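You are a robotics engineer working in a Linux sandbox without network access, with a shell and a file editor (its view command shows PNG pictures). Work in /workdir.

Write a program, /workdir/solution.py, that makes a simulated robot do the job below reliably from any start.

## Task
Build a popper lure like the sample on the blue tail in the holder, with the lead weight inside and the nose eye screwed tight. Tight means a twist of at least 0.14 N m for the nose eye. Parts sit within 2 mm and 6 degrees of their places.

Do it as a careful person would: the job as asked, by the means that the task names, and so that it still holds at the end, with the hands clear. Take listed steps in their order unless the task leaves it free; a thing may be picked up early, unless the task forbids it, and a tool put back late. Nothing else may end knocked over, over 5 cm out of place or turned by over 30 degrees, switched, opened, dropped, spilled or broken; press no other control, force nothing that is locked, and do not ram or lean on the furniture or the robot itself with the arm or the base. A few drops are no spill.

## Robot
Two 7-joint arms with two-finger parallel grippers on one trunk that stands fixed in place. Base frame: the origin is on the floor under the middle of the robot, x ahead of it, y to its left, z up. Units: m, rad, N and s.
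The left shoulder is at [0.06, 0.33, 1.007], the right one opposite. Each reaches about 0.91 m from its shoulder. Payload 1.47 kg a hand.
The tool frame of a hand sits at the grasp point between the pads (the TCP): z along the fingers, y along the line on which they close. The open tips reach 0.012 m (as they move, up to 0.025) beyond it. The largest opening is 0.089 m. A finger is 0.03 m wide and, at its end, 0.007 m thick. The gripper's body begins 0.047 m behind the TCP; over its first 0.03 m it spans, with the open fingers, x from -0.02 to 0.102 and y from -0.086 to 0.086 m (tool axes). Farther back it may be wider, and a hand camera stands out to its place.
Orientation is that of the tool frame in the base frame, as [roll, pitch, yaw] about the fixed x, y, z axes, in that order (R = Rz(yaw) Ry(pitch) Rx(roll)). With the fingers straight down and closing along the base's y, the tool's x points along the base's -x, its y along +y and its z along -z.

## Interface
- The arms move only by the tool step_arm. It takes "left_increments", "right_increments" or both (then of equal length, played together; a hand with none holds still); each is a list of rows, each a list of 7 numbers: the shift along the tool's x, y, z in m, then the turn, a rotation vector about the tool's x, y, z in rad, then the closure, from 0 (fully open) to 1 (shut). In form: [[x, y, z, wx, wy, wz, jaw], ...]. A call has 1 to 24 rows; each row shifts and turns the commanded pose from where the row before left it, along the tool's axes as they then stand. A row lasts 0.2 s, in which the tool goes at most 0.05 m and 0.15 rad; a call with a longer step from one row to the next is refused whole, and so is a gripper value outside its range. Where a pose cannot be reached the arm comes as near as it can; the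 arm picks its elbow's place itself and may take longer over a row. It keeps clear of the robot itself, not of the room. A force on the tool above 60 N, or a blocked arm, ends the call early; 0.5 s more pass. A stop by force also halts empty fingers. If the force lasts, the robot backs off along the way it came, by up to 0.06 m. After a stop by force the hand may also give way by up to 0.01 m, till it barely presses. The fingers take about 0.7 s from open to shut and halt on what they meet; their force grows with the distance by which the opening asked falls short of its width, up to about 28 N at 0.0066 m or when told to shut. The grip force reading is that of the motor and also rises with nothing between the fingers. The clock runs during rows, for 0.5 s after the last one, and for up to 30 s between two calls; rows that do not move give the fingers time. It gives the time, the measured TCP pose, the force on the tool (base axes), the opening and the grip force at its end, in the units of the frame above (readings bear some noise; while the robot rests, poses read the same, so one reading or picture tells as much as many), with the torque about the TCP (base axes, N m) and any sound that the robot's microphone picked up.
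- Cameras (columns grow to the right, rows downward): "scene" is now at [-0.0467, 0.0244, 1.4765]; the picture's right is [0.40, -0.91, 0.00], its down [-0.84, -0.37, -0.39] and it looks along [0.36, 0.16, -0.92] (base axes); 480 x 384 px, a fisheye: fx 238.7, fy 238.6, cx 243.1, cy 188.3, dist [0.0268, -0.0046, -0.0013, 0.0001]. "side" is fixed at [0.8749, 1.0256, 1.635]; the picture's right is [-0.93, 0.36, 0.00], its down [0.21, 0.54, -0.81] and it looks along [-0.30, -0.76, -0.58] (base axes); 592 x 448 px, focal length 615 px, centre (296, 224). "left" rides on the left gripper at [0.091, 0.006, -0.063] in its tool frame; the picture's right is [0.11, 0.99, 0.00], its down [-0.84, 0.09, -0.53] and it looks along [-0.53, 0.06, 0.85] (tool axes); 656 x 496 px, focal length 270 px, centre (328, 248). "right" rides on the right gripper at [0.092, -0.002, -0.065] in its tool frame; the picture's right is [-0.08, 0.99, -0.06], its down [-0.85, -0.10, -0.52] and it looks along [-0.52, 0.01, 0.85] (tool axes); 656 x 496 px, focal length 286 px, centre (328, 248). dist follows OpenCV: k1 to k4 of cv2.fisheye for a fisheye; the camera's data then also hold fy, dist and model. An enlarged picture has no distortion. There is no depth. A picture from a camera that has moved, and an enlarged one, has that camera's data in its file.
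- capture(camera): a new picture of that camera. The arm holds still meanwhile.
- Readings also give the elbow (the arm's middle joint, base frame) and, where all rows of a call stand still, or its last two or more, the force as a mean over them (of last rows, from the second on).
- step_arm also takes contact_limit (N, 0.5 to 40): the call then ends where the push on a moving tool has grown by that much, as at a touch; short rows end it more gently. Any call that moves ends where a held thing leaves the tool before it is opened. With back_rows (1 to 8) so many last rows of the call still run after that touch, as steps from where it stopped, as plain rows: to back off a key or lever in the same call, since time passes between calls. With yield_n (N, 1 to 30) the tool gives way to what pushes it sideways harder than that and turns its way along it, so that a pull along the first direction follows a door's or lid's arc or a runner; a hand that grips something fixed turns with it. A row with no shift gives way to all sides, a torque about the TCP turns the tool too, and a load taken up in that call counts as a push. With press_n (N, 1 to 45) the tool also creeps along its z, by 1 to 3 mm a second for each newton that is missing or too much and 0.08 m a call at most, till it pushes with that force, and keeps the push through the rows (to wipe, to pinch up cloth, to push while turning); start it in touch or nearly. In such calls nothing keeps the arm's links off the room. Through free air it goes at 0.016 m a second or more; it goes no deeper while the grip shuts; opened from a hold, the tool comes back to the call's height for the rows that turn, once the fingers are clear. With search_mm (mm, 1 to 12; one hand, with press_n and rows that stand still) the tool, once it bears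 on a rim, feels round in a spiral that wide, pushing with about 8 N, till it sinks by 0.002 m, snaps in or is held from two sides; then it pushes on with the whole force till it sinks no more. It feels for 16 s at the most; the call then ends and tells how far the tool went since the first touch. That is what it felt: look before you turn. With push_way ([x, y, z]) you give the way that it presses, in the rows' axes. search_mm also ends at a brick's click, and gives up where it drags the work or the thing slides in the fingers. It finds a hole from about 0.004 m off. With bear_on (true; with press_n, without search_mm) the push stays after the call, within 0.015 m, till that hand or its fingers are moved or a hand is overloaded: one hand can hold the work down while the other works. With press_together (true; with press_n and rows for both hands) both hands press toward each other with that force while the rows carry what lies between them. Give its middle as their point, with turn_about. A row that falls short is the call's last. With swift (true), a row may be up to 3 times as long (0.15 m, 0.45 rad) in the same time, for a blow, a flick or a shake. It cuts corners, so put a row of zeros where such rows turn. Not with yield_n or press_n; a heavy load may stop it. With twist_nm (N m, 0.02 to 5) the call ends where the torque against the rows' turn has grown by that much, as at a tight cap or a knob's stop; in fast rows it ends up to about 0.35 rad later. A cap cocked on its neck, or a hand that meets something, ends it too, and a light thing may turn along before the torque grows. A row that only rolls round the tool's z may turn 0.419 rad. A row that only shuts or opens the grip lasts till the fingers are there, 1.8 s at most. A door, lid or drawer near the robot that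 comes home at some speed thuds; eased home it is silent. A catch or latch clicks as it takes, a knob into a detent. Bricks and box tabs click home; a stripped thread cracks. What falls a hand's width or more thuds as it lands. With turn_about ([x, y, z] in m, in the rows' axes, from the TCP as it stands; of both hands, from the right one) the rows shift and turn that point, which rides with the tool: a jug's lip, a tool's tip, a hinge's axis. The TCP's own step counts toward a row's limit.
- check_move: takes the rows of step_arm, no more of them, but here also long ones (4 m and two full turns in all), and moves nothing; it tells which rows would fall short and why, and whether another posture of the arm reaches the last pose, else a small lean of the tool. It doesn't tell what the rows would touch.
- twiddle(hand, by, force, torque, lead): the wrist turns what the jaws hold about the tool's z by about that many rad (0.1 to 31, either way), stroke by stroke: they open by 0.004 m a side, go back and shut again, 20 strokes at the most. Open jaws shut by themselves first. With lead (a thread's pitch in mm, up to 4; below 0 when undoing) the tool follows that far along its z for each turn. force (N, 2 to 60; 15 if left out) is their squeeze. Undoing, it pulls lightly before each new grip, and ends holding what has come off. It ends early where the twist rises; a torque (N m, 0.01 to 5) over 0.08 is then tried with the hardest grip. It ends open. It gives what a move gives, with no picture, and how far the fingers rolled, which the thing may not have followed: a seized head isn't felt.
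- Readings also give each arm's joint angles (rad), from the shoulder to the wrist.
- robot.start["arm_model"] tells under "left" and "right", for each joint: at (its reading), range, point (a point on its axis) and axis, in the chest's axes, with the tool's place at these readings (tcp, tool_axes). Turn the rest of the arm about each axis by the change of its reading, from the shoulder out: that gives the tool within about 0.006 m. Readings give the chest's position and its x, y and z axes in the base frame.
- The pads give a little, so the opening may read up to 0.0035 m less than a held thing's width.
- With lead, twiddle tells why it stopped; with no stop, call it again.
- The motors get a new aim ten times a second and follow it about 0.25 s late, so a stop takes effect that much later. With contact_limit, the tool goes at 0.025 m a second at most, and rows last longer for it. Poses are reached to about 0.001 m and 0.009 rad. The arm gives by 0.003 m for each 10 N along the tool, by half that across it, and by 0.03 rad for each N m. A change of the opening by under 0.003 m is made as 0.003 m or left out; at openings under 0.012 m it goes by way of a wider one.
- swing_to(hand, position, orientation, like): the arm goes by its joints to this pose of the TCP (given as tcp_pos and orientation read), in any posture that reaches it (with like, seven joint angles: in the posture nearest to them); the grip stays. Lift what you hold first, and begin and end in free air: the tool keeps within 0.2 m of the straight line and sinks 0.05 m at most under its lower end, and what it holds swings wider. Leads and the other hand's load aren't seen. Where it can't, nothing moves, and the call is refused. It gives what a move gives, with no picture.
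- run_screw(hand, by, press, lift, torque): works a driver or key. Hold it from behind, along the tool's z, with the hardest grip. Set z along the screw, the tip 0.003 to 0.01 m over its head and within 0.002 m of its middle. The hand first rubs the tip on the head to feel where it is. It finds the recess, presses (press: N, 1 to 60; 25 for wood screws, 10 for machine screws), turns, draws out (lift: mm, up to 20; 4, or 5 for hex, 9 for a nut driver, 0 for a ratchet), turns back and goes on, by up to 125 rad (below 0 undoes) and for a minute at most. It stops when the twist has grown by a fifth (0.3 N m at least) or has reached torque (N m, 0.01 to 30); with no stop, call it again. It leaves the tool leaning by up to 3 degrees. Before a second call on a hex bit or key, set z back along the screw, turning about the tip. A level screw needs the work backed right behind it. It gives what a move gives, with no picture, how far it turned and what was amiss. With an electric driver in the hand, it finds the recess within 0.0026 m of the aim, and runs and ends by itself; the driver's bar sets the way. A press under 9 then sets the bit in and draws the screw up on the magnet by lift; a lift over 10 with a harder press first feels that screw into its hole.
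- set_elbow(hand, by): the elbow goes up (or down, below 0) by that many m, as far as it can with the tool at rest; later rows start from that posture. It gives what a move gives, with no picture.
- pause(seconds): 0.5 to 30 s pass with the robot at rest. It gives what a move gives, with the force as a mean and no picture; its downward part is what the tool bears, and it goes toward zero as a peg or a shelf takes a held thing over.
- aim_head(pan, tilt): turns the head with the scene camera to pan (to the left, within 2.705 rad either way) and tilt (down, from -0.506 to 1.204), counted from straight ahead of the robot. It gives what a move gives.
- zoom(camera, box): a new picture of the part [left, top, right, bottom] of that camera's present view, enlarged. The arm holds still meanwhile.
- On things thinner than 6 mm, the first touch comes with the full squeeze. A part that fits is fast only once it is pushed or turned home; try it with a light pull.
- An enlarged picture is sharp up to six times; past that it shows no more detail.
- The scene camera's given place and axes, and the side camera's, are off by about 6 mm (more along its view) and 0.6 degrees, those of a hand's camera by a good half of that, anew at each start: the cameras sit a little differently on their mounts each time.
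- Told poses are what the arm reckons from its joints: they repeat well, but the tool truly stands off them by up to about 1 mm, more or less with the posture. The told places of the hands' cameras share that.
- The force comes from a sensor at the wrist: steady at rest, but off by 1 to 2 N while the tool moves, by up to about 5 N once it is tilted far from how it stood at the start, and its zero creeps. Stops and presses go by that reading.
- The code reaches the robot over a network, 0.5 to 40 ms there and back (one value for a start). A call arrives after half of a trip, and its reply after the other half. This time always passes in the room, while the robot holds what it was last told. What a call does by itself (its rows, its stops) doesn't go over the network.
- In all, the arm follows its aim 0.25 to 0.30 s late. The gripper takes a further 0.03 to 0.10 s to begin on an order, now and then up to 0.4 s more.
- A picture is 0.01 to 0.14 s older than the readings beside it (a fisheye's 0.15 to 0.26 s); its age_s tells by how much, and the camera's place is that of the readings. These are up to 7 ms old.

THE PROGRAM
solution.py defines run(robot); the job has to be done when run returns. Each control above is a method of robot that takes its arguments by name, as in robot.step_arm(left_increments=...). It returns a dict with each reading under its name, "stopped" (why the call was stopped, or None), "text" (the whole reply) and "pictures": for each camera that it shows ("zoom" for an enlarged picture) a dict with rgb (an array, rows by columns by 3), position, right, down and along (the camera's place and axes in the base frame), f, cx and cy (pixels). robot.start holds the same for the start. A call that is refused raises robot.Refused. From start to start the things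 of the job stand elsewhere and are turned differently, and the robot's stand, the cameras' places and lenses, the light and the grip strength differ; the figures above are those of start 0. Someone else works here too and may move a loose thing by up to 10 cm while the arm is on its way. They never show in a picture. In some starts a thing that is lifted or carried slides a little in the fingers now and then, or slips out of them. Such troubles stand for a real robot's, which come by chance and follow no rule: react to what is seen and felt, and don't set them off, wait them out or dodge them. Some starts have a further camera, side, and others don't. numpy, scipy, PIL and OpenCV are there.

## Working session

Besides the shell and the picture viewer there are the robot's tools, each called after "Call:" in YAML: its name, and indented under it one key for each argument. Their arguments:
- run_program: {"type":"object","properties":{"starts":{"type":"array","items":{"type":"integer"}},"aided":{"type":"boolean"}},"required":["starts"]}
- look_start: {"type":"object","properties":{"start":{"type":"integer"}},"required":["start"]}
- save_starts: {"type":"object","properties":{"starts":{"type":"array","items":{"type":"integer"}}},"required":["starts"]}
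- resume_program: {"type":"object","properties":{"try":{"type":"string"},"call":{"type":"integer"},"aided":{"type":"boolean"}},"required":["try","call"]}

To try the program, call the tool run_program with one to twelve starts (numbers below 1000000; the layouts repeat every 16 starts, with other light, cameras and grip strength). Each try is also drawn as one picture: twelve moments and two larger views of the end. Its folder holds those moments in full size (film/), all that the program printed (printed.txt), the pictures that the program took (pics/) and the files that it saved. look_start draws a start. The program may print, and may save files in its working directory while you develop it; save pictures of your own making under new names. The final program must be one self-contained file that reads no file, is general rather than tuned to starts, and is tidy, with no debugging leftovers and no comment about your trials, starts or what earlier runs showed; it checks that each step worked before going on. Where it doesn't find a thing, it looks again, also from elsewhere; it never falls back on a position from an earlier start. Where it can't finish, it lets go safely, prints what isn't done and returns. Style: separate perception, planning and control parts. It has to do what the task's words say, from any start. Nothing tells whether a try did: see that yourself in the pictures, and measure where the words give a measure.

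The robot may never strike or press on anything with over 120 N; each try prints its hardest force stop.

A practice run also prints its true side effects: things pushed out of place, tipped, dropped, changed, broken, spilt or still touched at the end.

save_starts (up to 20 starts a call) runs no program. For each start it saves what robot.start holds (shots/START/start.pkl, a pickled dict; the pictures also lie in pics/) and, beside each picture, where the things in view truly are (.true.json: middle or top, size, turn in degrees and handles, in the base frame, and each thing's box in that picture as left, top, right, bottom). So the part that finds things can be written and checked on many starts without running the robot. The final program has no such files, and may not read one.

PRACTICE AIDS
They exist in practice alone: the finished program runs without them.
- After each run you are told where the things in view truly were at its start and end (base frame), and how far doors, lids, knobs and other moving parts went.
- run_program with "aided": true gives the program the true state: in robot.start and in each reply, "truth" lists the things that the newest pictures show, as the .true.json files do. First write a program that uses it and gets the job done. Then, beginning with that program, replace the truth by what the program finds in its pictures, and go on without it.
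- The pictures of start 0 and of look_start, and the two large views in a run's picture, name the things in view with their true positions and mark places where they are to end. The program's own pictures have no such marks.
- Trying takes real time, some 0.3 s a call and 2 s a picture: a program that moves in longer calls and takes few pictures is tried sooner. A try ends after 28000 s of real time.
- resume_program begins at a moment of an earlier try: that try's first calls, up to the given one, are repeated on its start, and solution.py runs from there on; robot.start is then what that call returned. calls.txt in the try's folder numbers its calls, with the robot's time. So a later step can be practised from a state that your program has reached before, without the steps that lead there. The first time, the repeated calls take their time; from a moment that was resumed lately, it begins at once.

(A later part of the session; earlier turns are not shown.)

```bash
cd /workdir && cat src/p7_job.py src/p6_control.py
```

```text
class Job:
    """The steps of the job. One hand works at a time while the other rests."""

    ATTEMPTS = 6
    HOVER = 55 * MM
    NUDGES = np.array([[0, 0, 0], [0, 0, 0], *circle(1.5, 0, 6)]) * MM
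    STROKE = 90 * DEG
    MOST_STROKES = 50
    DRAG = 1.5 * DEG        # by which screwing turns the parts under the nose eye
    TIGHT = 0.19            # N m; what is asked, and a margin for the sensor

    def __init__(self, robot):
        link = Link(robot)
        self.hands = [Hand(link, side) for side in ("right", "left")]
        self.bench = None
        self.load = None
        self.surveys = 0
        self.to_do = list(PARTS)

    @property
    def hand(self):
        return self.hands[0]

    @property
    def planner(self):
        return Planner(self.bench, [hand.arm for hand in self.hands])

    def build(self):
        for hand in reversed(self.hands):
            hand.swing(rest_pose(hand.arm))
        self.bench = Bench(self.find_tail())
        self.calibrate()
        self.change_hands()
        self.calibrate()
        while self.to_do:
            self.mount(self.to_do[0])
            self.to_do.pop(0)

    def mount(self, part):
        for _ in range(self.ATTEMPTS):
            try:
                if part not in self.bench.threaded:
                    self.fetch(part)
                return self.screw_on() if part is NOSE else self.align(part)
            except Setback as setback:
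                print(f"Setback with the {part.name}: {setback}.")
                self.let_go()
                self.bench.loose.clear()
        raise Setback(f"the {part.name} could not be mounted")

    def withdraw(self):
        if self.bench:
            self.let_go()
        self.hand.swing(rest_pose(self.hand.arm))

    # Getting about

    def change_hands(self):
        self.withdraw()
        self.hands.reverse()

    def use(self, arm):
        """Puts an arm to work."""
        if arm is not self.hand.arm:
            self.change_hands()
            self.bench.note_tip(self.hand.wire_tip)

    def rise(self):
        high, over, _ = self.planner.approach(self.hand.arm, self.hand.aim)
        self.hand.go(over, high)

    def travel(self, tool, opening):
        """Goes up, across and down to a pose."""
        self.rise()
        high, over, _ = self.planner.approach(self.hand.arm, tool)
        self.hand.swing(high)
        self.hand.opening = opening
        self.hand.go(over, tool)

    def let_go(self):
        """Puts back what the hand carries, and takes the hand up clear of all things."""
        if self.load and self.hand.holds(self.load.part):
            self.put_down(self.load.source)
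        self.load = None
        if self.hand.opening == 0:
            self.hand.set_opening(max(self.hand.width + 12 * MM, NOSE.opening))
        self.rise()

    # Looking

    def find_tail(self):
        for tool in first_viewpoints(self.hand.arm):
            self.hand.swing(tool)
            for guess in tail_guesses(self.hand.look()):
                tail = confirm_tail(self.hand.look_at(guess.p, 0.1), guess)
                if tail:
                    return tail
        raise Setback("the blue tail was not found")

    def sight_wire(self, tool):
        self.travel(tool, FULL_OPENING)
        tail = self.bench.tail
        return sight_wire(self.hand.look_at(tail.p, 0.085), self.hand.look_at(self.bench.tip, 0.05), tail)

    def calibrate(self):
        """Looks at the wire from several sides, to learn the camera's mount and the holder's pose."""
        sightings = list(islice(filter(None, map(self.sight_wire, self.planner.wire_viewpoints())), 5))
        if len(sightings) < 3:
            raise Setback("the wire was not seen well enough")
        tail = self.bench.tail
        self.hand.mount, self.hand.wire_tip = solve_mount(sightings, tail)
        self.bench.tail = tail.spun(wrap(holder_yaw(sightings) - tail.yaw, np.pi))
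        self.bench.note_tip(self.hand.wire_tip)

    def survey(self):
        """Looks over the table, from place after place, till all loose parts are found."""
        bench, tools = self.bench, list(self.planner.table_viewpoints())
        for _ in tools:
            self.travel(tools[self.surveys % len(tools)], FULL_OPENING)
            self.surveys += 1
            view = self.hand.look()
            bench.note_sample(find_sample(view, bench.tail))
            tiles = [self.hand.look_at(bench.on_table(view.camera.p) + [ahead, aside, 0], 0.25)
                     for ahead, aside in product((-0.02, 0.17), (-0.135, 0.135))]
            for part in bench.missing():
                self.search(part, [tile.without(bench.clouds()) for tile in tiles])
            if not bench.missing():
                return

    def search(self, part, tiles):
        """Has a close look at each likely place of a part."""
        match, pose = 0, None
        for guess in (guess for tilt in part.tilts for guess in part_guesses(tiles, part, tilt, self.bench.table)):
            view = self.hand.look_at(guess(part.middle), 0.1).without(self.bench.clouds())
            match, pose = best([(match, pose), identify(view, part, guess(part.middle), self.bench.table)])
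            if match > SURE_MATCH:
                break
        if match > GOOD_MATCH:
            self.bench.note_loose(part, pose)

    def inspect(self, part):
        """The pose of a part that should be on the wire."""
        place = self.bench.place(part)
        for tool in islice(self.planner.side_viewpoints(), 3):
            self.travel(tool, FULL_OPENING)
            view = self.hand.look_at(place(part.middle) + 5 * MM * UP, 0.04 + part.width)
            match, pose = find_threaded(view, part, place)
            if match > FAIR_MATCH:
                return pose
        self.bench.threaded.remove(part)
        raise Setback("it is not to be seen")

    def check_load(self):
        """Sees how the part sits in the fingers, and where the wire's tip is beside it."""
        hand, load = self.hand, self.load
        if not hand.holds(load.part):
            raise Setback("it slipped out of the fingers")
        expected = hand.pose * load.grip.inverse()
        view = hand.look_at(expected(load.part.middle), 0.035 + load.part.width)
        match, pose = find_held(view, load.part, expected, hand.pose.R[:, 1])
        if match > FAIR_MATCH:
            load.grip = pose.inverse() * hand.pose
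        support, tip = find_tip(hand.look_at(self.bench.tip, 0.03), self.bench.tip)
        return tip if support > 0.6 else self.bench.tip

    # Handling

    def fetch(self, part):
        """Brings a part onto the wire, by way of a better spot on the table if need be."""
        if part not in self.bench.loose:
            self.survey()
        if part not in self.bench.loose:
            return self.bench.threaded.append(part)     # the wire is the last place left to look at
        for _ in range(3):
            transfer = self.planner.transfer(part)
            if transfer is None:
                break
            self.use(transfer.arm)
            self.pick(transfer)
            if transfer.to_wire:
                return self.thread()
            self.put_down(transfer.goal)
        raise Setback("no grip on it leads to the wire")

    def pick(self, transfer):
        hand, part = self.hand, transfer.part
        expected = self.bench.resting(part, transfer.source)
        self.travel((expected * transfer.grip).shifted(self.HOVER * UP), part.opening)
        view = hand.look_at(expected(part.middle), 0.04 + part.width)
        match, transfer.source = find_resting(view, part, expected, 8 * MM)
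        if match < FAIR_MATCH:
            raise Setback("it is no longer where it was")
        grasp = transfer.source * transfer.grip
        hand.go(grasp.shifted(self.HOVER * UP))
        if hand.lower(grasp, force=4) > 2.5 * MM:
            raise Setback("the fingers met something on their way down")
        hand.set_opening(0)
        if not hand.holds(part):
            raise Setback("the fingers did not get hold of it")
        transfer.grip = transfer.source.inverse() * hand.pose
        self.load = transfer
        del self.bench.loose[part]

    def put_down(self, pose):
        part = self.load.part
        pose = self.bench.resting(part, pose)
        tool = pose * self.load.grip
        self.travel(tool.shifted(25 * MM * UP), 0)
        self.hand.lower(tool, force=4)
        self.release()
        self.bench.note_loose(part, pose)

    def release(self):
        self.hand.set_opening(self.load.part.opening)
        self.load = None

    def thread(self):
        """Lowers the held part over the wire. Where it meets the tip, it looks again and tries beside that."""
        hand, load, part = self.hand, self.load, self.load.part
        away = -unit(np.cross(UP, (load.goal * load.grip).R[:, 1]))
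        beside = Pose(self.bench.tip + (part.width / 2 + 10 * MM) * away + 18 * MM * UP, load.goal.R)
        depth = min(WIRE_LENGTH - part.let_go, 16 * MM)
        self.travel(beside * load.grip, 0)
        for nudge in self.NUDGES:
            entry = Pose(self.check_load() + nudge, load.goal.R) * load.grip
            hand.go(beside * load.grip, entry.shifted(12 * MM * UP), speed=0.08)
            if hand.lower(entry.shifted(-depth * UP), force=3, speed=0.012) < 2.2 * MM or not hand.holds(part):
                break
            hand.go(entry.shifted(18 * MM * UP), beside * load.grip, speed=0.08)
        else:
            raise Setback("it would not go over the wire")
        if hand.holds(part) and part is not NOSE:
            hand.lower(entry.shifted((part.let_go - WIRE_LENGTH) * UP), force=8)
        self.release()
        self.bench.threaded.append(part)

    def reach_to_turn(self, part, pose, angle):
        """Goes over a part on the wire. Returns the tool's pose from which it can turn it by an angle."""
        stroke = self.planner.stroke(part, pose, angle)
        if stroke is None:
            raise Setback("neither arm can turn it")
        arm, tool = stroke
        seen = self.bench.tip
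        self.use(arm)
        tool = tool.shifted(self.bench.tip - seen)
        self.travel(tool.shifted(self.HOVER * UP), part.opening)
        return tool

    def align(self, part):
        """Sees that a part sits in its place, and turns it to face as on the sample."""
        for slack in (2, 2, 2.5, 3, 4):
            pose, place = self.inspect(part), self.bench.place(part)
            angle = wrap(place.yaw + self.DRAG - pose.yaw, part.period) if part.period else 0
            excess = pose.p[2] - place.p[2]
            if abs(angle) < slack * DEG and excess < 3 * MM:
                return
            angle = np.clip(angle, -self.STROKE, self.STROKE)
            tool, axis = self.reach_to_turn(part, pose, angle), self.bench.tip
            self.hand.lower(tool, force=4)
            self.hand.set_opening(0)
            turned = tool.turned(angle * UP, axis)
            self.hand.go(tool.shifted(2 * MM * UP), turned.shifted(2 * MM * UP), about=tool.inverse()(axis), spin=0.5)
            self.hand.lower(turned.shifted(-excess * UP), force=4)
            self.hand.set_opening(part.opening)
        raise Setback("it does not stay in its place")

    def screw_on(self):
        """Screws the nose eye down by quarter turns till it is tight."""
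        pose = self.inspect(NOSE)
        excess = pose.p[2] - self.bench.place(NOSE).p[2]
        start = self.reach_to_turn(NOSE, pose, -self.STROKE)
        hand, axis = self.hand, self.bench.tip
        about = start.inverse()(axis)
        yaw, seating = pose.yaw, False
        for count in range(self.MOST_STROKES):
            sunk = start.shifted(-min(count * THREAD_PITCH / 4, excess) * UP)
            first = wrap(start.yaw - yaw - 37 * DEG, self.STROKE) + 37 * DEG
            arc = [sunk.turned(-angle * UP, axis) for angle in np.linspace(first, self.STROKE, 16)]
            if count:
                hand.go(arc[0], about=about, spin=1.6, swift=True)
            else:
                hand.go(arc[0].shifted(30 * MM * UP), about=about)
                hand.lower(arc[0], force=4)
            twist, checked = self.stroke(arc, about, gently=seating)
            if twist > self.TIGHT:
                break
            yaw, seating = hand.pose.yaw, checked or twist > self.TIGHT / 3
        else:
            raise Setback("it does not come tight")
        if self.inspect(NOSE).p[2] - self.bench.place(NOSE).p[2] > 2.5 * MM:
            raise Setback("it is tight but not down on the head")

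    def stroke(self, arc, about, gently):
        """Grips the ring, turns it along the arc and lets go. Returns the last twist, and whether it was checked."""
        hand, axis = self.hand, self.bench.tip
        idle, checked = hand.twist(axis), False
        hand.set_opening(0)
        if hand.width < RING_THICKNESS / 3:
            raise Setback("the fingers missed its ring")
        if gently:
            for tool in arc[1:]:
                hand.go(tool, about=about)
                if hand.twist(axis) - idle > 1.2 * self.TIGHT:
                    break
        else:
            checked = bool(hand.move(arc[-1], about=about, spin=0.5, twist_nm=0.15))
        loaded = hand.twist(axis)
        hand.set_opening(NOSE.opening)
        return loaded - hand.twist(axis), checked


def run(robot):
    job = Job(robot)
    for step in (job.build, job.withdraw):
        try:
            step()
        except Setback as setback:
            print(f"Stopped: {setback}.")
    if job.to_do:
        print("Not mounted:", ", ".join(part.name for part in job.to_do))
    else:
        print("The lure is built and its nose eye is tight.")
# =============================================================================
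# Control
# =============================================================================

class Setback(Exception):
    """A step did not work."""


class Link:
    """The robot and its latest readings."""

    def __init__(self, robot):
        self.robot = robot
        self.readings = dict(robot.start)
        self.last_control = None

    def call(self, control, **arguments):
        try:
            reply = getattr(self.robot, control)(**arguments)
        except self.robot.Refused as refusal:
            raise Setback(f"{control} was refused: {refusal}") from refusal
        self.readings.update(reply)
        self.last_control = control
        return reply


class Hand:
    """One arm with its gripper and camera."""

    ROW_TIME = 0.2
    MOST_ROWS = 24

    def __init__(self, link, side):
        self.link, self.side = link, side
        start = link.readings
        chest = Pose(start["chest position"], np.array(start["chest axes"]).T)
        self.arm = Kinematics(start["arm_model"][side], chest)
        self.opening = FULL_OPENING
        self.mount = Pose()
        self.wire_tip = None    # as this arm reckons it
        self.first_view = View(start["pictures"][side])
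        self.first_pose = self.aim = self.pose

    def reading(self, name):
        return np.array(self.link.readings[f"{self.side}_{name}"])

    @property
    def pose(self):
        return Pose(self.reading("tcp_pos"), Rotation.from_euler("xyz", self.reading("orientation")).as_matrix())

    @property
    def width(self):
        return float(self.reading("gripper_width"))

    def play(self, poses, **stops):
        """Goes through the poses, one a row. Returns why it ended early, or None."""
        rows = []
        for pose in poses:
            step = self.aim.inverse() * pose
            row = np.r_[step.p, rotation_vector(step.R), 1 - self.opening / FULL_OPENING].round(4)
            self.aim = self.aim * Pose(row[:3], rotation(row[3:6]))
            rows.append(row.tolist())
        reply = self.link.call("step_arm", **{f"{self.side}_increments": rows}, **stops)
        stopped = reply["stopped"] or ("out of reach" if "out of reach" in reply["text"] else None)
        if stopped or "press_n" in stops:
            self.aim = self.pose
        return stopped

    def move(self, *goals, speed=0.2, spin=0.7, about=(0, 0, 0), **stops):
        """Takes the tool's point `about` straight from goal to goal. Returns why it ended early, or None."""
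        poses = along_path([self.aim, *goals], speed * self.ROW_TIME, spin * self.ROW_TIME, about)
        for first in range(0, len(poses), self.MOST_ROWS):
            stopped = self.play(poses[first:first + self.MOST_ROWS], **stops)
            if stopped:
                return stopped
        return None

    def go(self, *goals, **manner):
        """Moves where nothing should be in the way."""
        stopped = self.move(*goals, **manner)
        if stopped or np.linalg.norm(self.pose.p - goals[-1].p) > 5 * MM:
            raise Setback(f"the {self.side} hand did not get to its place ({stopped})")

    def lower(self, goal, force, speed=0.025):
        """Moves down till the goal or a touch. Returns by how much it fell short."""
        stopped = self.move(goal, speed=speed, contact_limit=force)
        return self.pose.p[2] - goal.p[2] if stopped else 0.0

    def swing(self, goal):
        joints = self.arm.posture(goal)
        if joints is None:
            raise Setback(f"the {self.side} hand cannot reach its place")
        reply = self.link.call("swing_to", hand=self.side, position=goal.p.tolist(), like=joints.tolist(),
                               orientation=Rotation.from_matrix(goal.R).as_euler("xyz").tolist())
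        self.aim = self.pose if reply["stopped"] else goal
        if reply["stopped"]:
            raise Setback(f"the {self.side} arm was stopped ({reply['stopped']})")

    def set_opening(self, opening):
        self.opening = float(np.clip(opening, 0, FULL_OPENING))
        self.play([self.aim] * 2)

    def holds(self, part):
        return 0.8 * part.width < self.width < part.width + 3 * MM

    def twist(self, axis):
        """The torque on the tool about the vertical through a point."""
        return (self.reading("ft_torque") + np.cross(self.pose.p - axis, self.reading("contact_force")))[2]

    def steady(self):
        if self.link.last_control in ("step_arm", "swing_to"):
            self.link.call("pause", seconds=0.5)

    def as_view(self, picture):
        return View(picture, self.mount).without(self.pose(box_corners(box)) for box in finger_boxes(self.width))

    def look(self):
        self.steady()
        return self.as_view(self.link.call("capture", camera=self.side)["pictures"][self.side])

    def look_at(self, point, size):
        """An enlarged picture that shows `size` metres round the point."""
        self.steady()
        lens, point = self.first_view, (self.first_pose * self.pose.inverse())(point)
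        point = (lens.told * (lens.told * self.mount).inverse())(point)
        half = np.clip(size * lens.pixels_per_metre(point) / lens.size[1], 1 / 6, 1) * lens.size / 2
        middle = np.clip(lens.project(point), half, lens.size - half)
        box = np.r_[middle - half, middle + half].astype(int).tolist()
        return self.as_view(self.link.call("zoom", camera=self.side, box=box)["pictures"]["zoom"])
```

```bash
cd /workdir && cat src/p4_kinematics.py src/p5_planner.py
```

```text
# =============================================================================
# Planning
# =============================================================================

class Kinematics:
    """The postures of one arm, with the elbow up and tucked in."""

    ELBOW_OUT = 0.045
    WRIST_ACROSS = 0.15
    LEAST_AGILITY = 0.042

    def __init__(self, model, chest):
        self.at = np.array(model["at"])
        self.low, self.high = np.array(model["range"]).T
        self.points = chest(model["point"])
        self.axes = unit(np.array(model["axis"])) @ chest.R.T
        self.tool = chest * Pose(model["tcp"], Rotation.from_matrix(np.array(model["tool_axes"]).T).as_matrix())
        self.shoulder = self.points[0]
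        self.outward = np.sign(self.shoulder[1])

    def forward(self, joints):
        """The tool's pose, and a point and the direction of each joint's axis."""
        R, p = np.eye(3), np.zeros(3)
        points, axes = np.empty((7, 3)), np.empty((7, 3))
        for i, turn in enumerate(self.axes * (joints - self.at)[:, None]):
            points[i], axes[i] = R @ self.points[i] + p, R @ self.axes[i]
            R = R @ rotation(turn)
            p = points[i] - R @ self.points[i]
        return Pose(p, R) * self.tool, points, axes

    def bearing(self, point):
        return heading(point - self.shoulder)

    def spare_reach(self, pose):
        """Roughly how much farther the wrist could be from the shoulder."""
        flange = pose.p - 0.247 * pose.axis - self.shoulder
        along = flange @ pose.axis
        return 0.632 - np.hypot(along, np.linalg.norm(flange - along * pose.axis) - 0.076)

    def follow(self, pose, joints, free=np.ones(7)):
        """The posture for a pose that grows out of `joints`, or None."""
        joints = np.array(joints, float)
        for _ in range(40):
            tool, points, axes = self.forward(joints)
            error = np.r_[pose.p - tool.p, 0.3 * cv2.Rodrigues(pose.R @ tool.R.T)[0].ravel()]
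            if np.linalg.norm(error) < 2e-4:
                return joints
            jacobian = np.c_[np.cross(axes, tool.p - points), 0.3 * axes].T * free
            step = jacobian.T @ np.linalg.solve(jacobian @ jacobian.T + 1e-4 * np.eye(6), error)
            joints += step * min(1, 0.4 / np.abs(step).max())
        return None

    def is_easy(self, joints, floor=0):
        """Whether a posture is off stops and singularities, with the elbow in and the wrist over `floor`."""
        if joints is None or np.any((joints < self.low + 0.12) | (joints > self.high - 0.12)):
            return False
        tool, points, axes = self.forward(joints)
        agility = np.linalg.svd(np.c_[np.cross(axes, tool.p - points), 0.3 * axes], compute_uv=False)[-1]
        elbow, wrist = points[3], points[5:]
        return (agility > self.LEAST_AGILITY and (elbow - self.shoulder)[1] * self.outward < self.ELBOW_OUT
                and min(wrist[:, 1] * self.outward) > -self.WRIST_ACROSS and min(wrist[:, 2]) > floor)

    def posture(self, pose):
        """An easy posture for a pose, or None."""
        if self.spare_reach(pose) < 0:
            return None
        for swivel in (0.0, 0.35, -0.35):
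            seed = np.array([self.axes[0, 2] * self.bearing(pose.p - 0.2 * pose.axis), 0.2, swivel, 1.5, 0, 1.0, 0])
            seed[6] = heading(self.forward(seed)[0].R.T @ pose.R[:, 0]) * self.axes[0, 2]
            joints = self.follow(pose, seed, np.array([1, 1, 0, 1, 1, 1, 1]))
            if joints is not None and self.is_easy(wrap(joints)):
                return wrap(joints)
        return None

    def can_follow(self, path, floor):
        """Whether the arm can swing to the first pose and go straight on through the others."""
        joints = self.posture(path[0])
        for pose in along_path(path, 0.05, 0.25):
            if not self.is_easy(joints, floor):
                return False
            joints = self.follow(pose, joints)
        return self.is_easy(joints, floor)


def along_path(path, shift, turn, about=(0, 0, 0)):
    """Steps no longer than `shift` and `turn`, in which the tool's point `about` goes straight from pose to pose."""
    steps = []
    for start, goal in zip(path, path[1:]):
        swing, run = rotation_vector(goal.R @ start.R.T), goal(about) - start(about)
        count = np.ceil(max(np.linalg.norm(goal.p - start.p) / shift, np.linalg.norm(swing) / turn) - 1e-3)
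        steps += [start.turned(k / count * swing, start(about)).shifted(k / count * run) for k in np.arange(count) + 1]
    return steps


def tool_axes(azimuth, lean):
    """Fingers down, then swung by `lean` toward `azimuth`, which is also the camera's side."""
    return rotation(azimuth * UP) @ rotation([0, -lean, 0]) @ np.diag([1.0, -1.0, -1.0])


def pinch(point, azimuth, lean, width, overlap):
    """The tool's pose that has a point well between the pads, while they reach `overlap` below it."""
    sine, cosine = abs(np.sin(lean)), np.cos(lean)
    inset = max((overlap - PAD_CORNER) / (sine + cosine), PAD_CORNER * (1 - 2 * sine))
    across = (inset + PAD_CORNER - PAD_HALF_WIDTH) * (1 if lean >= 0 else -1)
    along = fingertip(width) - PAD_CORNER - (overlap - PAD_CORNER - inset * sine) / cosine
    axes = tool_axes(azimuth, lean)
    return Pose(point - axes @ [across, 0, along], axes)


def rest_pose(arm):
    return Pose(arm.shoulder + [0.34, -0.01 * arm.outward, 0.12], tool_axes(0, 30 * DEG))


def first_viewpoints(arm):
    """Poses from which the hand's camera looks down on what stands before the robot."""
    return [Pose(arm.shoulder + [ahead, -inward * arm.outward, 0.1], tool_axes(0, 35 * DEG))
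            for ahead, inward in ((0.46, 0.33), (0.46, 0.45), (0.46, 0.18), (0.36, 0.33))]


def gripper_boxes(opening):
    return np.r_[finger_boxes(opening), PALM_BOXES + np.array([[-4 * MM], [4 * MM]])]


def farthest(tool, boxes, direction):
    """How far boxes on the tool reach in a direction."""
    return tool.p @ direction + np.max(boxes * (direction @ tool.R), axis=1).sum(1).max()


def gap(tool, boxes, cloud):
    """The least distance between boxes on the tool and some points."""
    local = tool.inverse()(cloud)[:, None]
    outside = np.maximum(np.abs(local - boxes.mean(1)) - np.ptp(boxes, axis=1) / 2, 0)
    return np.sqrt(np.einsum("ijk,ijk->ij", outside, outside).min())


def pads_close_freely(tool, part, pose):
    """Whether nothing that sticks out of the part is in the way of the pads."""
    boxes = finger_boxes(part.width + MM) + np.outer([-1, 1], [4, 0, 4]) * MM
    return gap(tool, boxes, pose(part.shape.cloud)) > 0


@dataclass
class Transfer:
    """A way to take a part from where it rests to the wire, or to a better spot on the table."""

    arm: Kinematics
    part: Part
    source: Pose
    goal: Pose
    grip: Pose      # the tool in the part's frame
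    to_wire: bool


class Planner:
    """Chooses grasps, paths and viewpoints. The arms are listed with the one at work first."""

    CARRY_HEIGHT = 0.045    # of the gripper's lowest point over the wire's tip
    SWING_HEIGHT = 0.10
    WRIST_HEIGHT = 0.075    # over the table
    WORK_DEPTH = 0.14       # of the free part of the bench behind the holder
    LEAST_ROOM = 2.5 * MM
    AMPLE_ROOM = 12 * MM

    def __init__(self, bench, arms):
        self.bench, self.arms = bench, arms

    def approach(self, arm, tool):
        """Where a swing may end, a pose over all things, and the tool's pose itself."""
        rise = self.bench.tip[2] + farthest(tool, gripper_boxes(0.03), -UP)
        over, high = (tool.shifted(max(rise + height, 0) * UP) for height in (self.CARRY_HEIGHT, self.SWING_HEIGHT))
        back = unit((arm.shoulder - high([0, 0, -0.25])) * LEVEL)
        return [high.shifted(1.2 * max(0.015 - arm.spare_reach(high), 0) * back), over, tool]

    def can_follow(self, arm, *tools):
        """Whether the arm can come down to the first pose, go through the others and rise again."""
        path = self.approach(arm, tools[0]) + list(tools[1:-1])
        path += self.approach(arm, tools[-1])[::-1] if len(tools) > 1 else []
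        return min(map(arm.spare_reach, path)) > 0 and arm.can_follow(path, self.bench.table + self.WRIST_HEIGHT)

    def crowding(self, tool, opening, cloud):
        """A cost for the nearness of things as the tool comes down; infinite if it might touch one."""
        boxes = gripper_boxes(opening)
        if -farthest(tool, PALM_BOXES, -UP) < self.bench.table + 8 * MM:
            return np.inf
        room = self.AMPLE_ROOM
        for rise in (0, 0.03, 0.08):
            room = min(room, gap(tool.shifted(rise * UP), boxes, cloud))
            if room < self.LEAST_ROOM:
                return np.inf
        beyond = farthest(tool, boxes, AHEAD) - self.bench.tail.p[0] - self.WORK_DEPTH
        return 4 * (1 - room / self.AMPLE_ROOM) + max(beyond, 0) / 0.02

    def grasps(self, part, pose):
        """Arms and tool poses that can take a resting part, the best first."""
        point = pose(part.grip * UP)
        square, skews = heading(pose.axis), (0, -15, 15, -30, 30) if part is NOSE else (0,)
        if stands(pose):
            point[2] = self.bench.table + part.grip
            square, skews = pose.yaw + np.pi / 2, (0,) if part is NOSE else range(0, 180, 15)
        overlap = min(part.overlap, point[2] - self.bench.table - 0.6 * MM)
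        cloud, options = np.concatenate(self.bench.clouds(but=part)), []
        for side, skew, lean in product((0, 180), skews, (-45, -25, 0, 10, 25, 38, 50)):
            tool = pinch(point, square + (side + skew) * DEG, lean * DEG, part.width, overlap)
            if pads_close_freely(tool, part, pose):
                cost = self.crowding(tool, part.opening, cloud)
                cost += (abs(lean - part.lean) + 2 * abs(skew) * (part is NOSE)) / 30
                options += [(cost + self.effort(arm, tool), arm, tool) for arm in self.arms if cost < np.inf]
        return ((arm, tool) for _, arm, tool in sorted(options, key=itemgetter(0)) if self.can_follow(arm, tool))

    def effort(self, arm, tool):
        """A cost for a change of arms, a twisted wrist and a reach across the robot."""
        twist = abs(wrap(heading(tool.R[:, 1]) + np.pi / 2 - arm.bearing(tool.p)))
        return self.arms.index(arm) + twist / 2 + max(-tool.p[1] * arm.outward, 0) / 0.1

    def wire_goals(self, arm, part, grip):
        """Poses of a held part on the wire that the arm can bring it to, the best first."""
        place = self.bench.tail.shifted(part.let_go * UP)
        cloud = np.concatenate(self.bench.clouds(but=part))
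        goals = [place.spun(angle) for angle in np.arange(0, 360, 15) * DEG]
        return (goal for goal in sorted(goals, key=lambda goal: self.effort(arm, goal * grip))
                if self.crowding(goal * grip, part.width + MM, cloud) < np.inf and self.can_follow(arm, goal * grip))

    def to_wire(self, part, pose):
        for arm, tool in islice(self.grasps(part, pose), 30):
            grip = pose.inverse() * tool
            if grip.R[2, 2] < 0.4:
                for goal in self.wire_goals(arm, part, grip):
                    return Transfer(arm, part, pose, goal, grip, to_wire=True)
        return None

    def free_spots(self, part):
        """Spots on the table among those where parts have lain, the roomiest first."""
        cloud = np.concatenate(self.bench.clouds(but=part))
        spots = [self.bench.on_table((a + b) / 2) for a, b in product(self.bench.bare_spots, repeat=2)]
        rooms = [(np.linalg.norm((cloud - spot) * LEVEL, axis=1).min(), Pose(spot)) for spot in spots]
        return [pose.p for pose in distinct([room for room in rooms if room[0] > 0.04], 4)]

    def to_better_spot(self, part, pose):
        """Moves and turns a part so that it can go on the wire. One that is upside down is laid on its side."""
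        upside_down = pose.axis[2] < -0.7
        cloud, spots = np.concatenate(self.bench.clouds(but=part)), self.free_spots(part)
        for arm, tool in islice(self.grasps(part, pose), 40):
            grip = pose.inverse() * tool
            axes = rotation(-np.pi / 2 * upside_down * tool.R[:, 1]) @ pose.R
            goals = [part.resting(rotation(angle * UP) @ axes, spot)
                     for spot in spots for angle in np.arange(0, 360, 30) * DEG]
            for goal in goals:
                if (self.crowding(goal * grip, part.opening, cloud) < 1
                        and self.can_follow(arm, goal * grip) and self.to_wire(part, goal)):
                    return Transfer(arm, part, pose, goal, grip, to_wire=False)
        return None

    def transfer(self, part):
        pose = self.bench.loose[part]
        return self.to_wire(part, pose) or self.to_better_spot(part, pose)

    def stroke(self, part, pose, angle):
        """An arm and a tool pose from which it can turn a part on the wire by an angle, or None."""
        point = np.append(self.bench.tip[:2], pose.p[2] + part.grip)
        stances = sorted(product((36, 42, 30, 48), range(-75, 76, 15)), key=lambda s: 2 * abs(s[0] - 36) + abs(s[1]))
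        for arm, (lean, offset) in product(self.arms, stances):
            middle = arm.bearing(point) + offset * DEG
            tools = [pinch(point, middle + share * angle, lean * DEG, part.width, part.overlap)
                     for share in np.linspace(-0.5, 0.5, 5)]
            if pads_close_freely(tools[0], part, Pose(point - part.grip * UP).spun(pose.yaw)):
                if self.can_follow(arm, *tools):
                    return arm, tools[0]
        return None

    def reachable(self, tools):
        return (tool for tool in tools if self.can_follow(self.arms[0], tool))

    def wire_viewpoints(self):
        """Poses from which the hand's camera sees both ends of the wire, from different sides."""
        tip = self.bench.tip
        for offset, lean, place in ((0, 25, (0, 0, 50)), (-45, 38, (0, 0, 55)), (0, 40, (120, 0, 90)),
                                    (45, 38, (0, 0, 55)), (35, 60, (20, 0, 80)), (-35, 60, (20, 0, 80)),
                                    (-20, 35, (60, 0, 60)), (20, 35, (60, 0, 60))):
            axes = tool_axes(self.arms[0].bearing(tip) + offset * DEG, lean * DEG)
            yield from self.reachable(self.approach(self.arms[0], Pose(tip - axes @ place * MM, axes))[1:2])

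    def table_viewpoints(self):
        """Poses from which the hand's camera looks down on the table round the holder."""
        return self.reachable(Pose(self.bench.tip + [back, aside, 0.13], tool_axes(0, 35 * DEG))
                              for back, aside in ((-0.13, 0.05), (-0.13, -0.1), (-0.13, 0.22), (-0.03, 0.05)))

    def side_viewpoints(self):
        """Poses from which the hand's camera sees the lure from the robot's side."""
        tip, cloud = self.bench.tip, np.concatenate(self.bench.clouds())
        for lean, azimuth in product((72, 80, 64), np.array([0, -20, 20, -40, 40]) * DEG):
            camera = Pose(tip + rotation(azimuth * UP) @ [-0.145, 0, 0.07], tool_axes(azimuth, lean * DEG))
            tool = camera * Pose(-CAMERA_PLACE)
            if self.crowding(tool, FULL_OPENING, cloud) < 1:
                yield from self.reachable([tool])
```

```bash
cd /workdir && cat src/p0_geometry.py src/p1_shapes.py devhook.py build.sh
```

```text
"""Builds the popper lure on the tail that stands in the holder."""

from copy import copy
from dataclasses import dataclass
from itertools import islice, product
from operator import itemgetter

import cv2
import numpy as np
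from scipy.optimize import least_squares
from scipy.spatial.transform import Rotation

MM = 0.001
DEG = np.pi / 180
UP = np.array([0.0, 0.0, 1.0])
AHEAD = np.array([1.0, 0.0, 0.0])
LEVEL = np.array([1.0, 1.0, 0.0])


# =============================================================================
# Geometry
# =============================================================================

def rotation(vector):
    return cv2.Rodrigues(np.asarray(vector, float))[0]


def rotation_vector(matrix):
    return Rotation.from_matrix(matrix).as_rotvec()


def tilted(yaw, tilt):
    return rotation(yaw * UP) @ rotation([tilt, 0, 0])


def unit(vector):
    return vector / (np.linalg.norm(vector, axis=-1, keepdims=True) + 1e-12)


def wrap(angle, period=2 * np.pi):
    return (angle + period / 2) % period - period / 2


def heading(vector):
    return np.arctan2(vector[1], vector[0])


def angle_between(a, b):
    return np.arctan2(np.linalg.norm(np.cross(a, b)), a @ b)


def shortest_turn(a, b):
    """The rotation vector that takes direction a to direction b."""
    return unit(np.cross(a, b)) * angle_between(a, b)


class Pose:
    """A rigid placement: rotation matrix R and position p."""

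    def __init__(self, p=(0, 0, 0), R=np.eye(3)):
        self.p = np.array(p, float)
        self.R = np.array(R, float)

    def __mul__(self, other):
        return Pose(self(other.p), self.R @ other.R)

    def __call__(self, points):
        return np.asarray(points) @ self.R.T + self.p

    def inverse(self):
        return Pose(-self.R.T @ self.p, self.R.T)

    def shifted(self, by):
        return Pose(self.p + by, self.R)

    def at_height(self, z):
        return Pose([self.p[0], self.p[1], z], self.R)

    def turned(self, vector, about):
        turn = rotation(vector)
        return Pose(about + turn @ (self.p - about), turn @ self.R)

    def spun(self, angle):
        """Turned about its own z axis."""
        return Pose(self.p, self.R @ rotation(angle * UP))

    @property
    def axis(self):
        return self.R[:, 2]

    @property
    def yaw(self):
        return heading(self.R[:, 0])


def stands(pose):
    return abs(pose.axis[2]) > 0.7


# =============================================================================
# Shapes of the things
# =============================================================================

CLOUD_STEP = 4 * MM


def circle(radius, z, count):
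    a = np.linspace(0, 2 * np.pi, count, endpoint=False)
    return np.c_[radius * np.cos(a), radius * np.sin(a), np.full(count, z)]


def box_corners(box):
    return np.stack(np.meshgrid(*box.T), axis=-1).reshape(-1, 3)


def box_cloud(box):
    ticks = [np.linspace(low, high, int((high - low) / (1.5 * CLOUD_STEP)) + 2) for low, high in box.T]
    points = np.stack(np.meshgrid(*ticks), axis=-1).reshape(-1, 3)
    return points[np.any((points == box[0]) | (points == box[1]), axis=1)]


class Lathe:
    """A solid of revolution, given by its section as (radius, height) corners in mm.

    `rims` lists the corners that show as circles, `flanks` the sides that show in silhouette.
    """

    CELL = 0.05 * MM

    def __init__(self, section, rims, flanks=(), place=Pose()):
        self.section = np.array(section, float) * MM
        self.rims, self.flanks, self.place = rims, flanks, place
        self.corner = np.array([0.0, self.section[:, 1].min() - MM])
        cells = np.round((self.section - self.corner) / self.CELL).astype(np.int32)
        solid = np.zeros(cells.max(0)[::-1] + 20, np.uint8)
        self.solid = cv2.erode(cv2.fillPoly(solid, [cells], 1), np.ones((5, 5))) > 0

    def contains(self, points):
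        local = self.place.inverse()(points)
        col = np.hypot(local[..., 0], local[..., 1]) / self.CELL
        row = (local[..., 2] - self.corner[1]) / self.CELL
        rows, cols = self.solid.shape
        return self.solid[np.clip(row, 0, rows - 1).astype(int), np.clip(col, 0, cols - 1).astype(int)]

    def cloud(self):
        """Points all over the surface."""
        for a, b in zip(self.section, np.roll(self.section, -1, 0)):
            for radius, z in np.linspace(a, b, int(np.linalg.norm(b - a) / CLOUD_STEP) + 1, endpoint=False):
                yield self.place(circle(radius, z, int(2 * np.pi * radius / CLOUD_STEP) // 4 * 4 + 4))

    def curves(self, eye):
        """Points and tangents of the curves that may show from `eye`."""
        eye = self.place.inverse()(eye)
        for radius, z in self.section[list(self.rims)]:
            points = circle(radius, z, int(24 + 2000 * radius))
            yield self.place(points), unit(np.cross(UP, points)) @ self.place.R.T
        for i in self.flanks:
            (r0, z0), (r1, z1) = self.section[i:i + 2]
            cosine = (r0 + (r1 - r0) / (z1 - z0) * (eye[2] - z0)) / (np.hypot(*eye[:2]) + 1e-9)
            if abs(cosine) > 0.95:
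                continue
            for a in heading(eye) + np.array([-1, 1]) * np.arccos(cosine):
                low = np.array([r0 * np.cos(a), r0 * np.sin(a), z0])
                run = np.array([r1 * np.cos(a), r1 * np.sin(a), z1]) - low
                count = int(np.linalg.norm(np.cross(run, unit(eye - low))) / (1.2 * MM))
                along = (np.arange(count)[:, None] + 0.5) / max(count, 1)
                yield self.place(low + along * run), np.tile(self.place.R @ unit(run), (count, 1))


class Shape:
    """A thing made of solids of revolution."""

    RAY = np.geomspace(0.3 * MM, 110 * MM, 36)[:, None]

    def __init__(self, *lathes):
        self.lathes = lathes
        self.cloud = np.concatenate([points for lathe in lathes for points in lathe.cloud()])

    def hides(self, points, eye):
        rays = points[:, None] + unit(eye - points)[:, None] * self.RAY
        return np.any([lathe.contains(rays).any(1) for lathe in self.lathes], axis=0)

    def outline(self, eye):
        """Points and tangents of the edges that show from `eye`, in the thing's frame."""
        curves = [curve for lathe in self.lathes for curve in lathe.curves(eye)]
        points, tangents = (np.concatenate(column) for column in zip(*curves))
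        seen = ~self.hides(points, eye)
        return points[seen], tangents[seen]


def ring(radius, tube, place):
    """A ring of ten-sided wire."""
    a = np.arange(10) * np.pi / 5
    return Lathe(np.c_[radius + tube * np.cos(a), tube * np.sin(a)], [1, 2, 3, 4, 6, 7, 8, 9], place=place)


def bead(radius, height):
    """A bevelled cylinder with a countersunk bore."""
    lower = [(2.5, 1.5), (4, 0), (radius - 1, 0), (radius, 1)]
    return Lathe(lower + [(r, height - z) for r, z in lower[::-1]], range(8), [3])


def painted_eye(side):
    place = Pose([0, side * 21 * MM, PAINTED_EYE_HEIGHT], rotation([-side * np.pi / 2, 0, 0]))
    return Lathe([(0, -1), (6, -1), (6, 0.5), (5, 1.3), (3, 1.3), (0, 1.3)], [2, 4], place=place)


def disc(radius, place=Pose()):
    return Lathe([(0, -1), (radius - 0.5, -1), (radius, 0), (0, 0)], [2], place=place)


@dataclass(frozen=True, eq=False)
class Part:
    """A loose part. Its frame has z along the wire, from the face that goes down."""

    name: str
    shape: Shape
    width: float            # between the fingers
    height: float
    seat: float             # height of its place over the top of the tail
    let_go: float           # height at which it is let go on the wire
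    tilts: tuple            # of its axis, in degrees, in each way that it can rest; the usual one first
    grip: float             # height of the point that is taken between the pads
    overlap: float          # how far below that point the pads may reach
    lean: float = 25        # the best lean of the tool, in degrees
    period: float = 0       # the turn about the wire after which it looks the same; 0 if it is round

    @property
    def middle(self):
        return self.height / 2 * UP

    @property
    def opening(self):
        return self.width + 12 * MM

    def resting(self, axes, spot):
        """Its pose when it lies on a spot of the table with these axes."""
        return Pose(spot - axes @ self.middle, axes).at_height(spot[2] - (self.shape.cloud @ axes[2]).min())


WIRE_LENGTH = 100 * MM
TAIL_HEIGHT = 73 * MM
SAMPLE_HEIGHT = 29.5 * MM
PAINTED_EYE_HEIGHT = 28 * MM
RING_THICKNESS = 4.4 * MM
THREAD_PITCH = 0.7 * MM
HOLDER_BOX = np.array([[-37, -25, -73], [37, 25, -37]]) * MM
SAMPLE_BOARD = np.array([[-41, -30, -80], [25, -24, 137]]) * MM

HOOK_RING = ring(4.05, 1.1, Pose([25.5 * MM, 0, 4 * MM]))
BODY_BARREL = Lathe([(7.5, 0), (17.5, 0), (19.8, 22.5), (21, 45), (2.5, 45), (2.5, 10), (7.5, 10)],
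                    [0, 1, 3, 4], [1, 2])
HEAD_CUP = Lathe([(2.5, 0), (21, 0), (21.5, 25), (22.5, 48), (20.5, 48), (15, 42), (9, 39), (2.5, 38)],
                 [0, 1, 3, 4, 7], [1, 2])
NOSE_NUT = Lathe([(0, 0), (2.3, 0), (6.2, 0), (7, 0.8), (5.5, 11), (2.5, 13), (0, 13)], [1, 2, 3, 4], [3])
NOSE_RING = ring(9, 2.2, Pose([0, 0, 21.8 * MM], rotation([np.pi / 2, 0, 0])))
TAIL_CONE = Lathe([(0, -37), (12.5, -37), (17.5, 0), (8.3, 0), (7.5, -1), (7.5, -11), (0, -11)], [2, 3])

WEIGHT = Part("lead weight", Shape(bead(7, 20)), 14 * MM, 20 * MM, seat=-11 * MM, let_go=-3 * MM,
              tilts=(0, 90), grip=16 * MM, overlap=8 * MM, lean=38)
BODY = Part("white body", Shape(BODY_BARREL), 42 * MM, 45 * MM, seat=0, let_go=2 * MM,
            tilts=(0, 87, 180), grip=45 * MM, overlap=15 * MM)
COLLAR = Part("hook collar", Shape(bead(21.2, 8), HOOK_RING), 42.4 * MM, 8 * MM, seat=45 * MM, let_go=49 * MM,
              tilts=(0,), grip=4.5 * MM, overlap=4.5 * MM, lean=15, period=2 * np.pi)
HEAD = Part("red head", Shape(HEAD_CUP), 45 * MM, 48 * MM, seat=53 * MM, let_go=55 * MM,
            tilts=(0, 88, 180), grip=48 * MM, overlap=17 * MM, period=np.pi)
NOSE = Part("nose eye", Shape(NOSE_NUT, NOSE_RING), 22.4 * MM, 33 * MM, seat=91.5 * MM, let_go=95.5 * MM,
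            tilts=(100, 0), grip=21.8 * MM, overlap=8 * MM, lean=0, period=np.pi)
PARTS = (WEIGHT, BODY, COLLAR, HEAD, NOSE)

TAIL = Shape(TAIL_CONE)
TAIL_RIM = Shape(disc(17.5))
TAIL_AND_SCREWS = Shape(TAIL_CONE, *[disc(3.5, Pose([x * MM, 0, -37.6 * MM])) for x in (-27, 27)])
WIRE = Shape(Lathe([(0, -100), (2, -100), (2, -12), (2, -2), (1, 0), (0, 0)], [3, 4], [2]))
WIRE_END = Shape(disc(1))
WEIGHT_TOP = Shape(Lathe([(2.5, 11), (7, 11), (7, 19), (6, 20), (4, 20), (2.5, 18.5)], [2, 3, 4], [1]))
NOSE_TOP = Shape(NOSE_RING)
COLLAR_DISC = Shape(bead(21.2, 8))
PAINTED_HEAD = Shape(HEAD_CUP, painted_eye(1), painted_eye(-1))
SAMPLE = Shape(Lathe([(0, -55), (7, -55), (13.5, -27), (17.5, 0), (19.8, 22.5), (21, 45), (21, 53), (22.5, 101),
                      (0, 101)], [1, 3, 5, 6, 7], [1, 2, 3, 4, 6]))
SAMPLE_CLOUD = np.concatenate([SAMPLE.cloud, box_cloud(SAMPLE_BOARD), NOSE.shape.cloud - 0.088 * UP,
                               *[part.shape.cloud + part.seat * UP for part in (COLLAR, NOSE)]])

FULL_OPENING = 0.089
CAMERA_PLACE = np.array([0.091, 0, -0.064])
PAD_HALF_WIDTH = 16 * MM
PAD_CORNER = 4 * MM
PALM_BOXES = np.array([[[-26, -53, -90], [26, 53, -47]],
                       [[-38, -53, -280], [38, 53, -90]],
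                       [[-56, -17, -127], [-30, 17, -78]],
                       [[66, -25, -107], [113, 25, -58]],
                       [[30, -12, -132], [80, 12, -85]]]) * MM


def fingertip(width):
    """How far the fingertips reach beyond the TCP at this opening."""
    return np.sqrt(0.0547 ** 2 - (0.035 - (FULL_OPENING - width) / 2) ** 2) - 0.030


def finger_boxes(width):
    """Boxes round the fingers, as pairs of corners in the tool's frame."""
    boxes = np.array([[[-16, 0, -40], [16, 7, 0]],
                      [[-9, 7, -45], [9, 14, -8]],
                      [[-14, 0, -58], [14, 28, -40]],
                      [[-14, 0, -100], [14, 53, -58]]]) * MM + [0, width / 2, fingertip(width)]
    boxes[..., 1] = np.minimum(boxes[..., 1], 0.087)
    return np.sort(np.r_[boxes, boxes * [1, -1, 1]], axis=1)




# ---- dev ----
import pickle, time, traceback
np.set_printoptions(precision=2, suppress=True, linewidth=220)
_LOG = open('log.txt', 'a')
_N = [0]
def log(*a):
    print(*a, file=_LOG, flush=True)
_call = Link.call
def _logged(self, control, **kw):
    _N[0] += 1
    try:
        r = _call(self, control, **kw)
    except Setback as e:
        log(_N[0], 'REFUSED', e); raise
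    if control in ('zoom', 'capture'):
        log(_N[0], control, kw); return r
    side = kw.get('hand') or ('left' if 'left_increments' in kw else 'right' if 'right_increments' in kw else None)
    if side is None:
        log(_N[0], control, 'F', r['left_contact_force'], r['right_contact_force']); return r
    rows = kw.get(side + '_increments')
    d = '' if rows is None else '%d rows %s' % (len(rows), np.round(np.sum(rows, 0)[:6] * 1e3, 1))
    log(_N[0], 't%.1f' % r['time'], control[:5], side[0], d, {k: v for k, v in kw.items() if not isinstance(v, (list, str))} or '',
        '-> p', np.round(np.array(r[side + '_tcp_pos']) * 1e3, 1), 'F', r[side + '_contact_force'], 'T', r[side + '_ft_torque'],
        'w%.1f' % (r[side + '_gripper_width'] * 1e3), 'g', r[side + '_grasp_force'], (r['stopped'] or '')[:90],
        {k: v for k, v in r.items() if k not in _KEYS and 'joints allow' not in k and 'stopped in' not in k} or '')
    return r
_KEYS = set(['stopped', 'text', 'time', 'chest position', 'chest axes', 'head pan, tilt', 'pictures', 'truth'] + [s + '_' + k for s in ('left', 'right') for k in ('tcp_pos', 'orientation', 'contact_force', 'ft_torque', 'gripper_width', 'grasp_force', 'joint angles', 'elbow', 'mean force')])
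Link.call = _logged
_as_view = Hand.as_view
def _kept(self, picture):
    v = _as_view(self, picture); v.n = _N[0]
    pic = dict(picture); pic['rgb'] = cv2.imencode('.png', pic['rgb'])[1]
    with open('views.pkl', 'ab') as f:
        pickle.dump((_N[0], self.side, pic, self.mount.__dict__, self.pose.__dict__, self.width), f)
    return v
Hand.as_view = _kept

def _fmt(x):
    if isinstance(x, Pose): return 'P(%s yaw%.1f tilt%.1f)' % (np.round(x.p * 1e3, 1), x.yaw / DEG, angle_between(x.axis, UP) / DEG)
    if isinstance(x, Part): return x.name
    if isinstance(x, View): return 'v%s' % getattr(x, 'n', '')
    if isinstance(x, Kinematics): return 'LR'[int(x.outward < 0)]
    if isinstance(x, Transfer): return 'T(%s %s -> %s wire=%s)' % (_fmt(x.arm), _fmt(x.source * x.grip), _fmt(x.goal * x.grip), x.to_wire)
    if isinstance(x, (list, tuple)): return '[' + ', '.join(map(_fmt, x[:4])) + ']'
    if isinstance(x, np.ndarray): return str(np.round(x * 1e3, 1))
    if isinstance(x, (float, np.floating)): return '%.3f' % x
    return '' if isinstance(x, (Job, Planner, Hand)) else str(x)
def _traced(f, name, args=True):
    def g(*a, **k):
        t = time.process_time(); r = f(*a, **k)
        log('#', _N[0], name, *(map(_fmt, a) if args else ()), '=>', _fmt(r), '%.1fs' % (time.process_time() - t))
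        if a and isinstance(a[0], View):
            with open('fits.pkl', 'ab') as h: pickle.dump((name, [_plain(x) for x in a]), h)
        return r
    return g
def _plain(x):
    return ('view', x.n) if isinstance(x, View) else ('pose', x.__dict__) if isinstance(x, Pose) else ('part', PARTS.index(x)) if isinstance(x, Part) else ('', x)
for _n in 'confirm_tail sight_wire find_sample identify find_resting find_held find_tip find_threaded'.split():
    globals()[_n] = _traced(globals()[_n], _n)
for _n in 'solve_mount holder_yaw'.split():
    globals()[_n] = _traced(globals()[_n], _n, False)
Planner.transfer = _traced(Planner.transfer, 'transfer'); Job.stroke = _traced(Job.stroke, 'STROKE', False); Hand.lower = _traced(Hand.lower, 'lower', False)
_print = print
def print(*a, **k):
    _print(*a, **k)
    if 'file' not in k: log('# PRINT', _N[0], *a)
_run = run
def run(robot):
    t = time.time()
    try: _run(robot)
    except Exception:
        log(traceback.format_exc()); print('EXCEPTION', traceback.format_exc()[-600:])
    log('# real time %.0f s' % (time.time() - t))
#!/bin/bash
# build.sh            -> final program;  build.sh dev [extra.py] -> with logging hook
cat src/p*.py > solution.py
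if [ "$1" = dev ]; then cat devhook.py >> solution.py; shift; for f in "$@"; do cat $f >> solution.py; done; fi
python3 -m py_compile solution.py && wc -l solution.py
```

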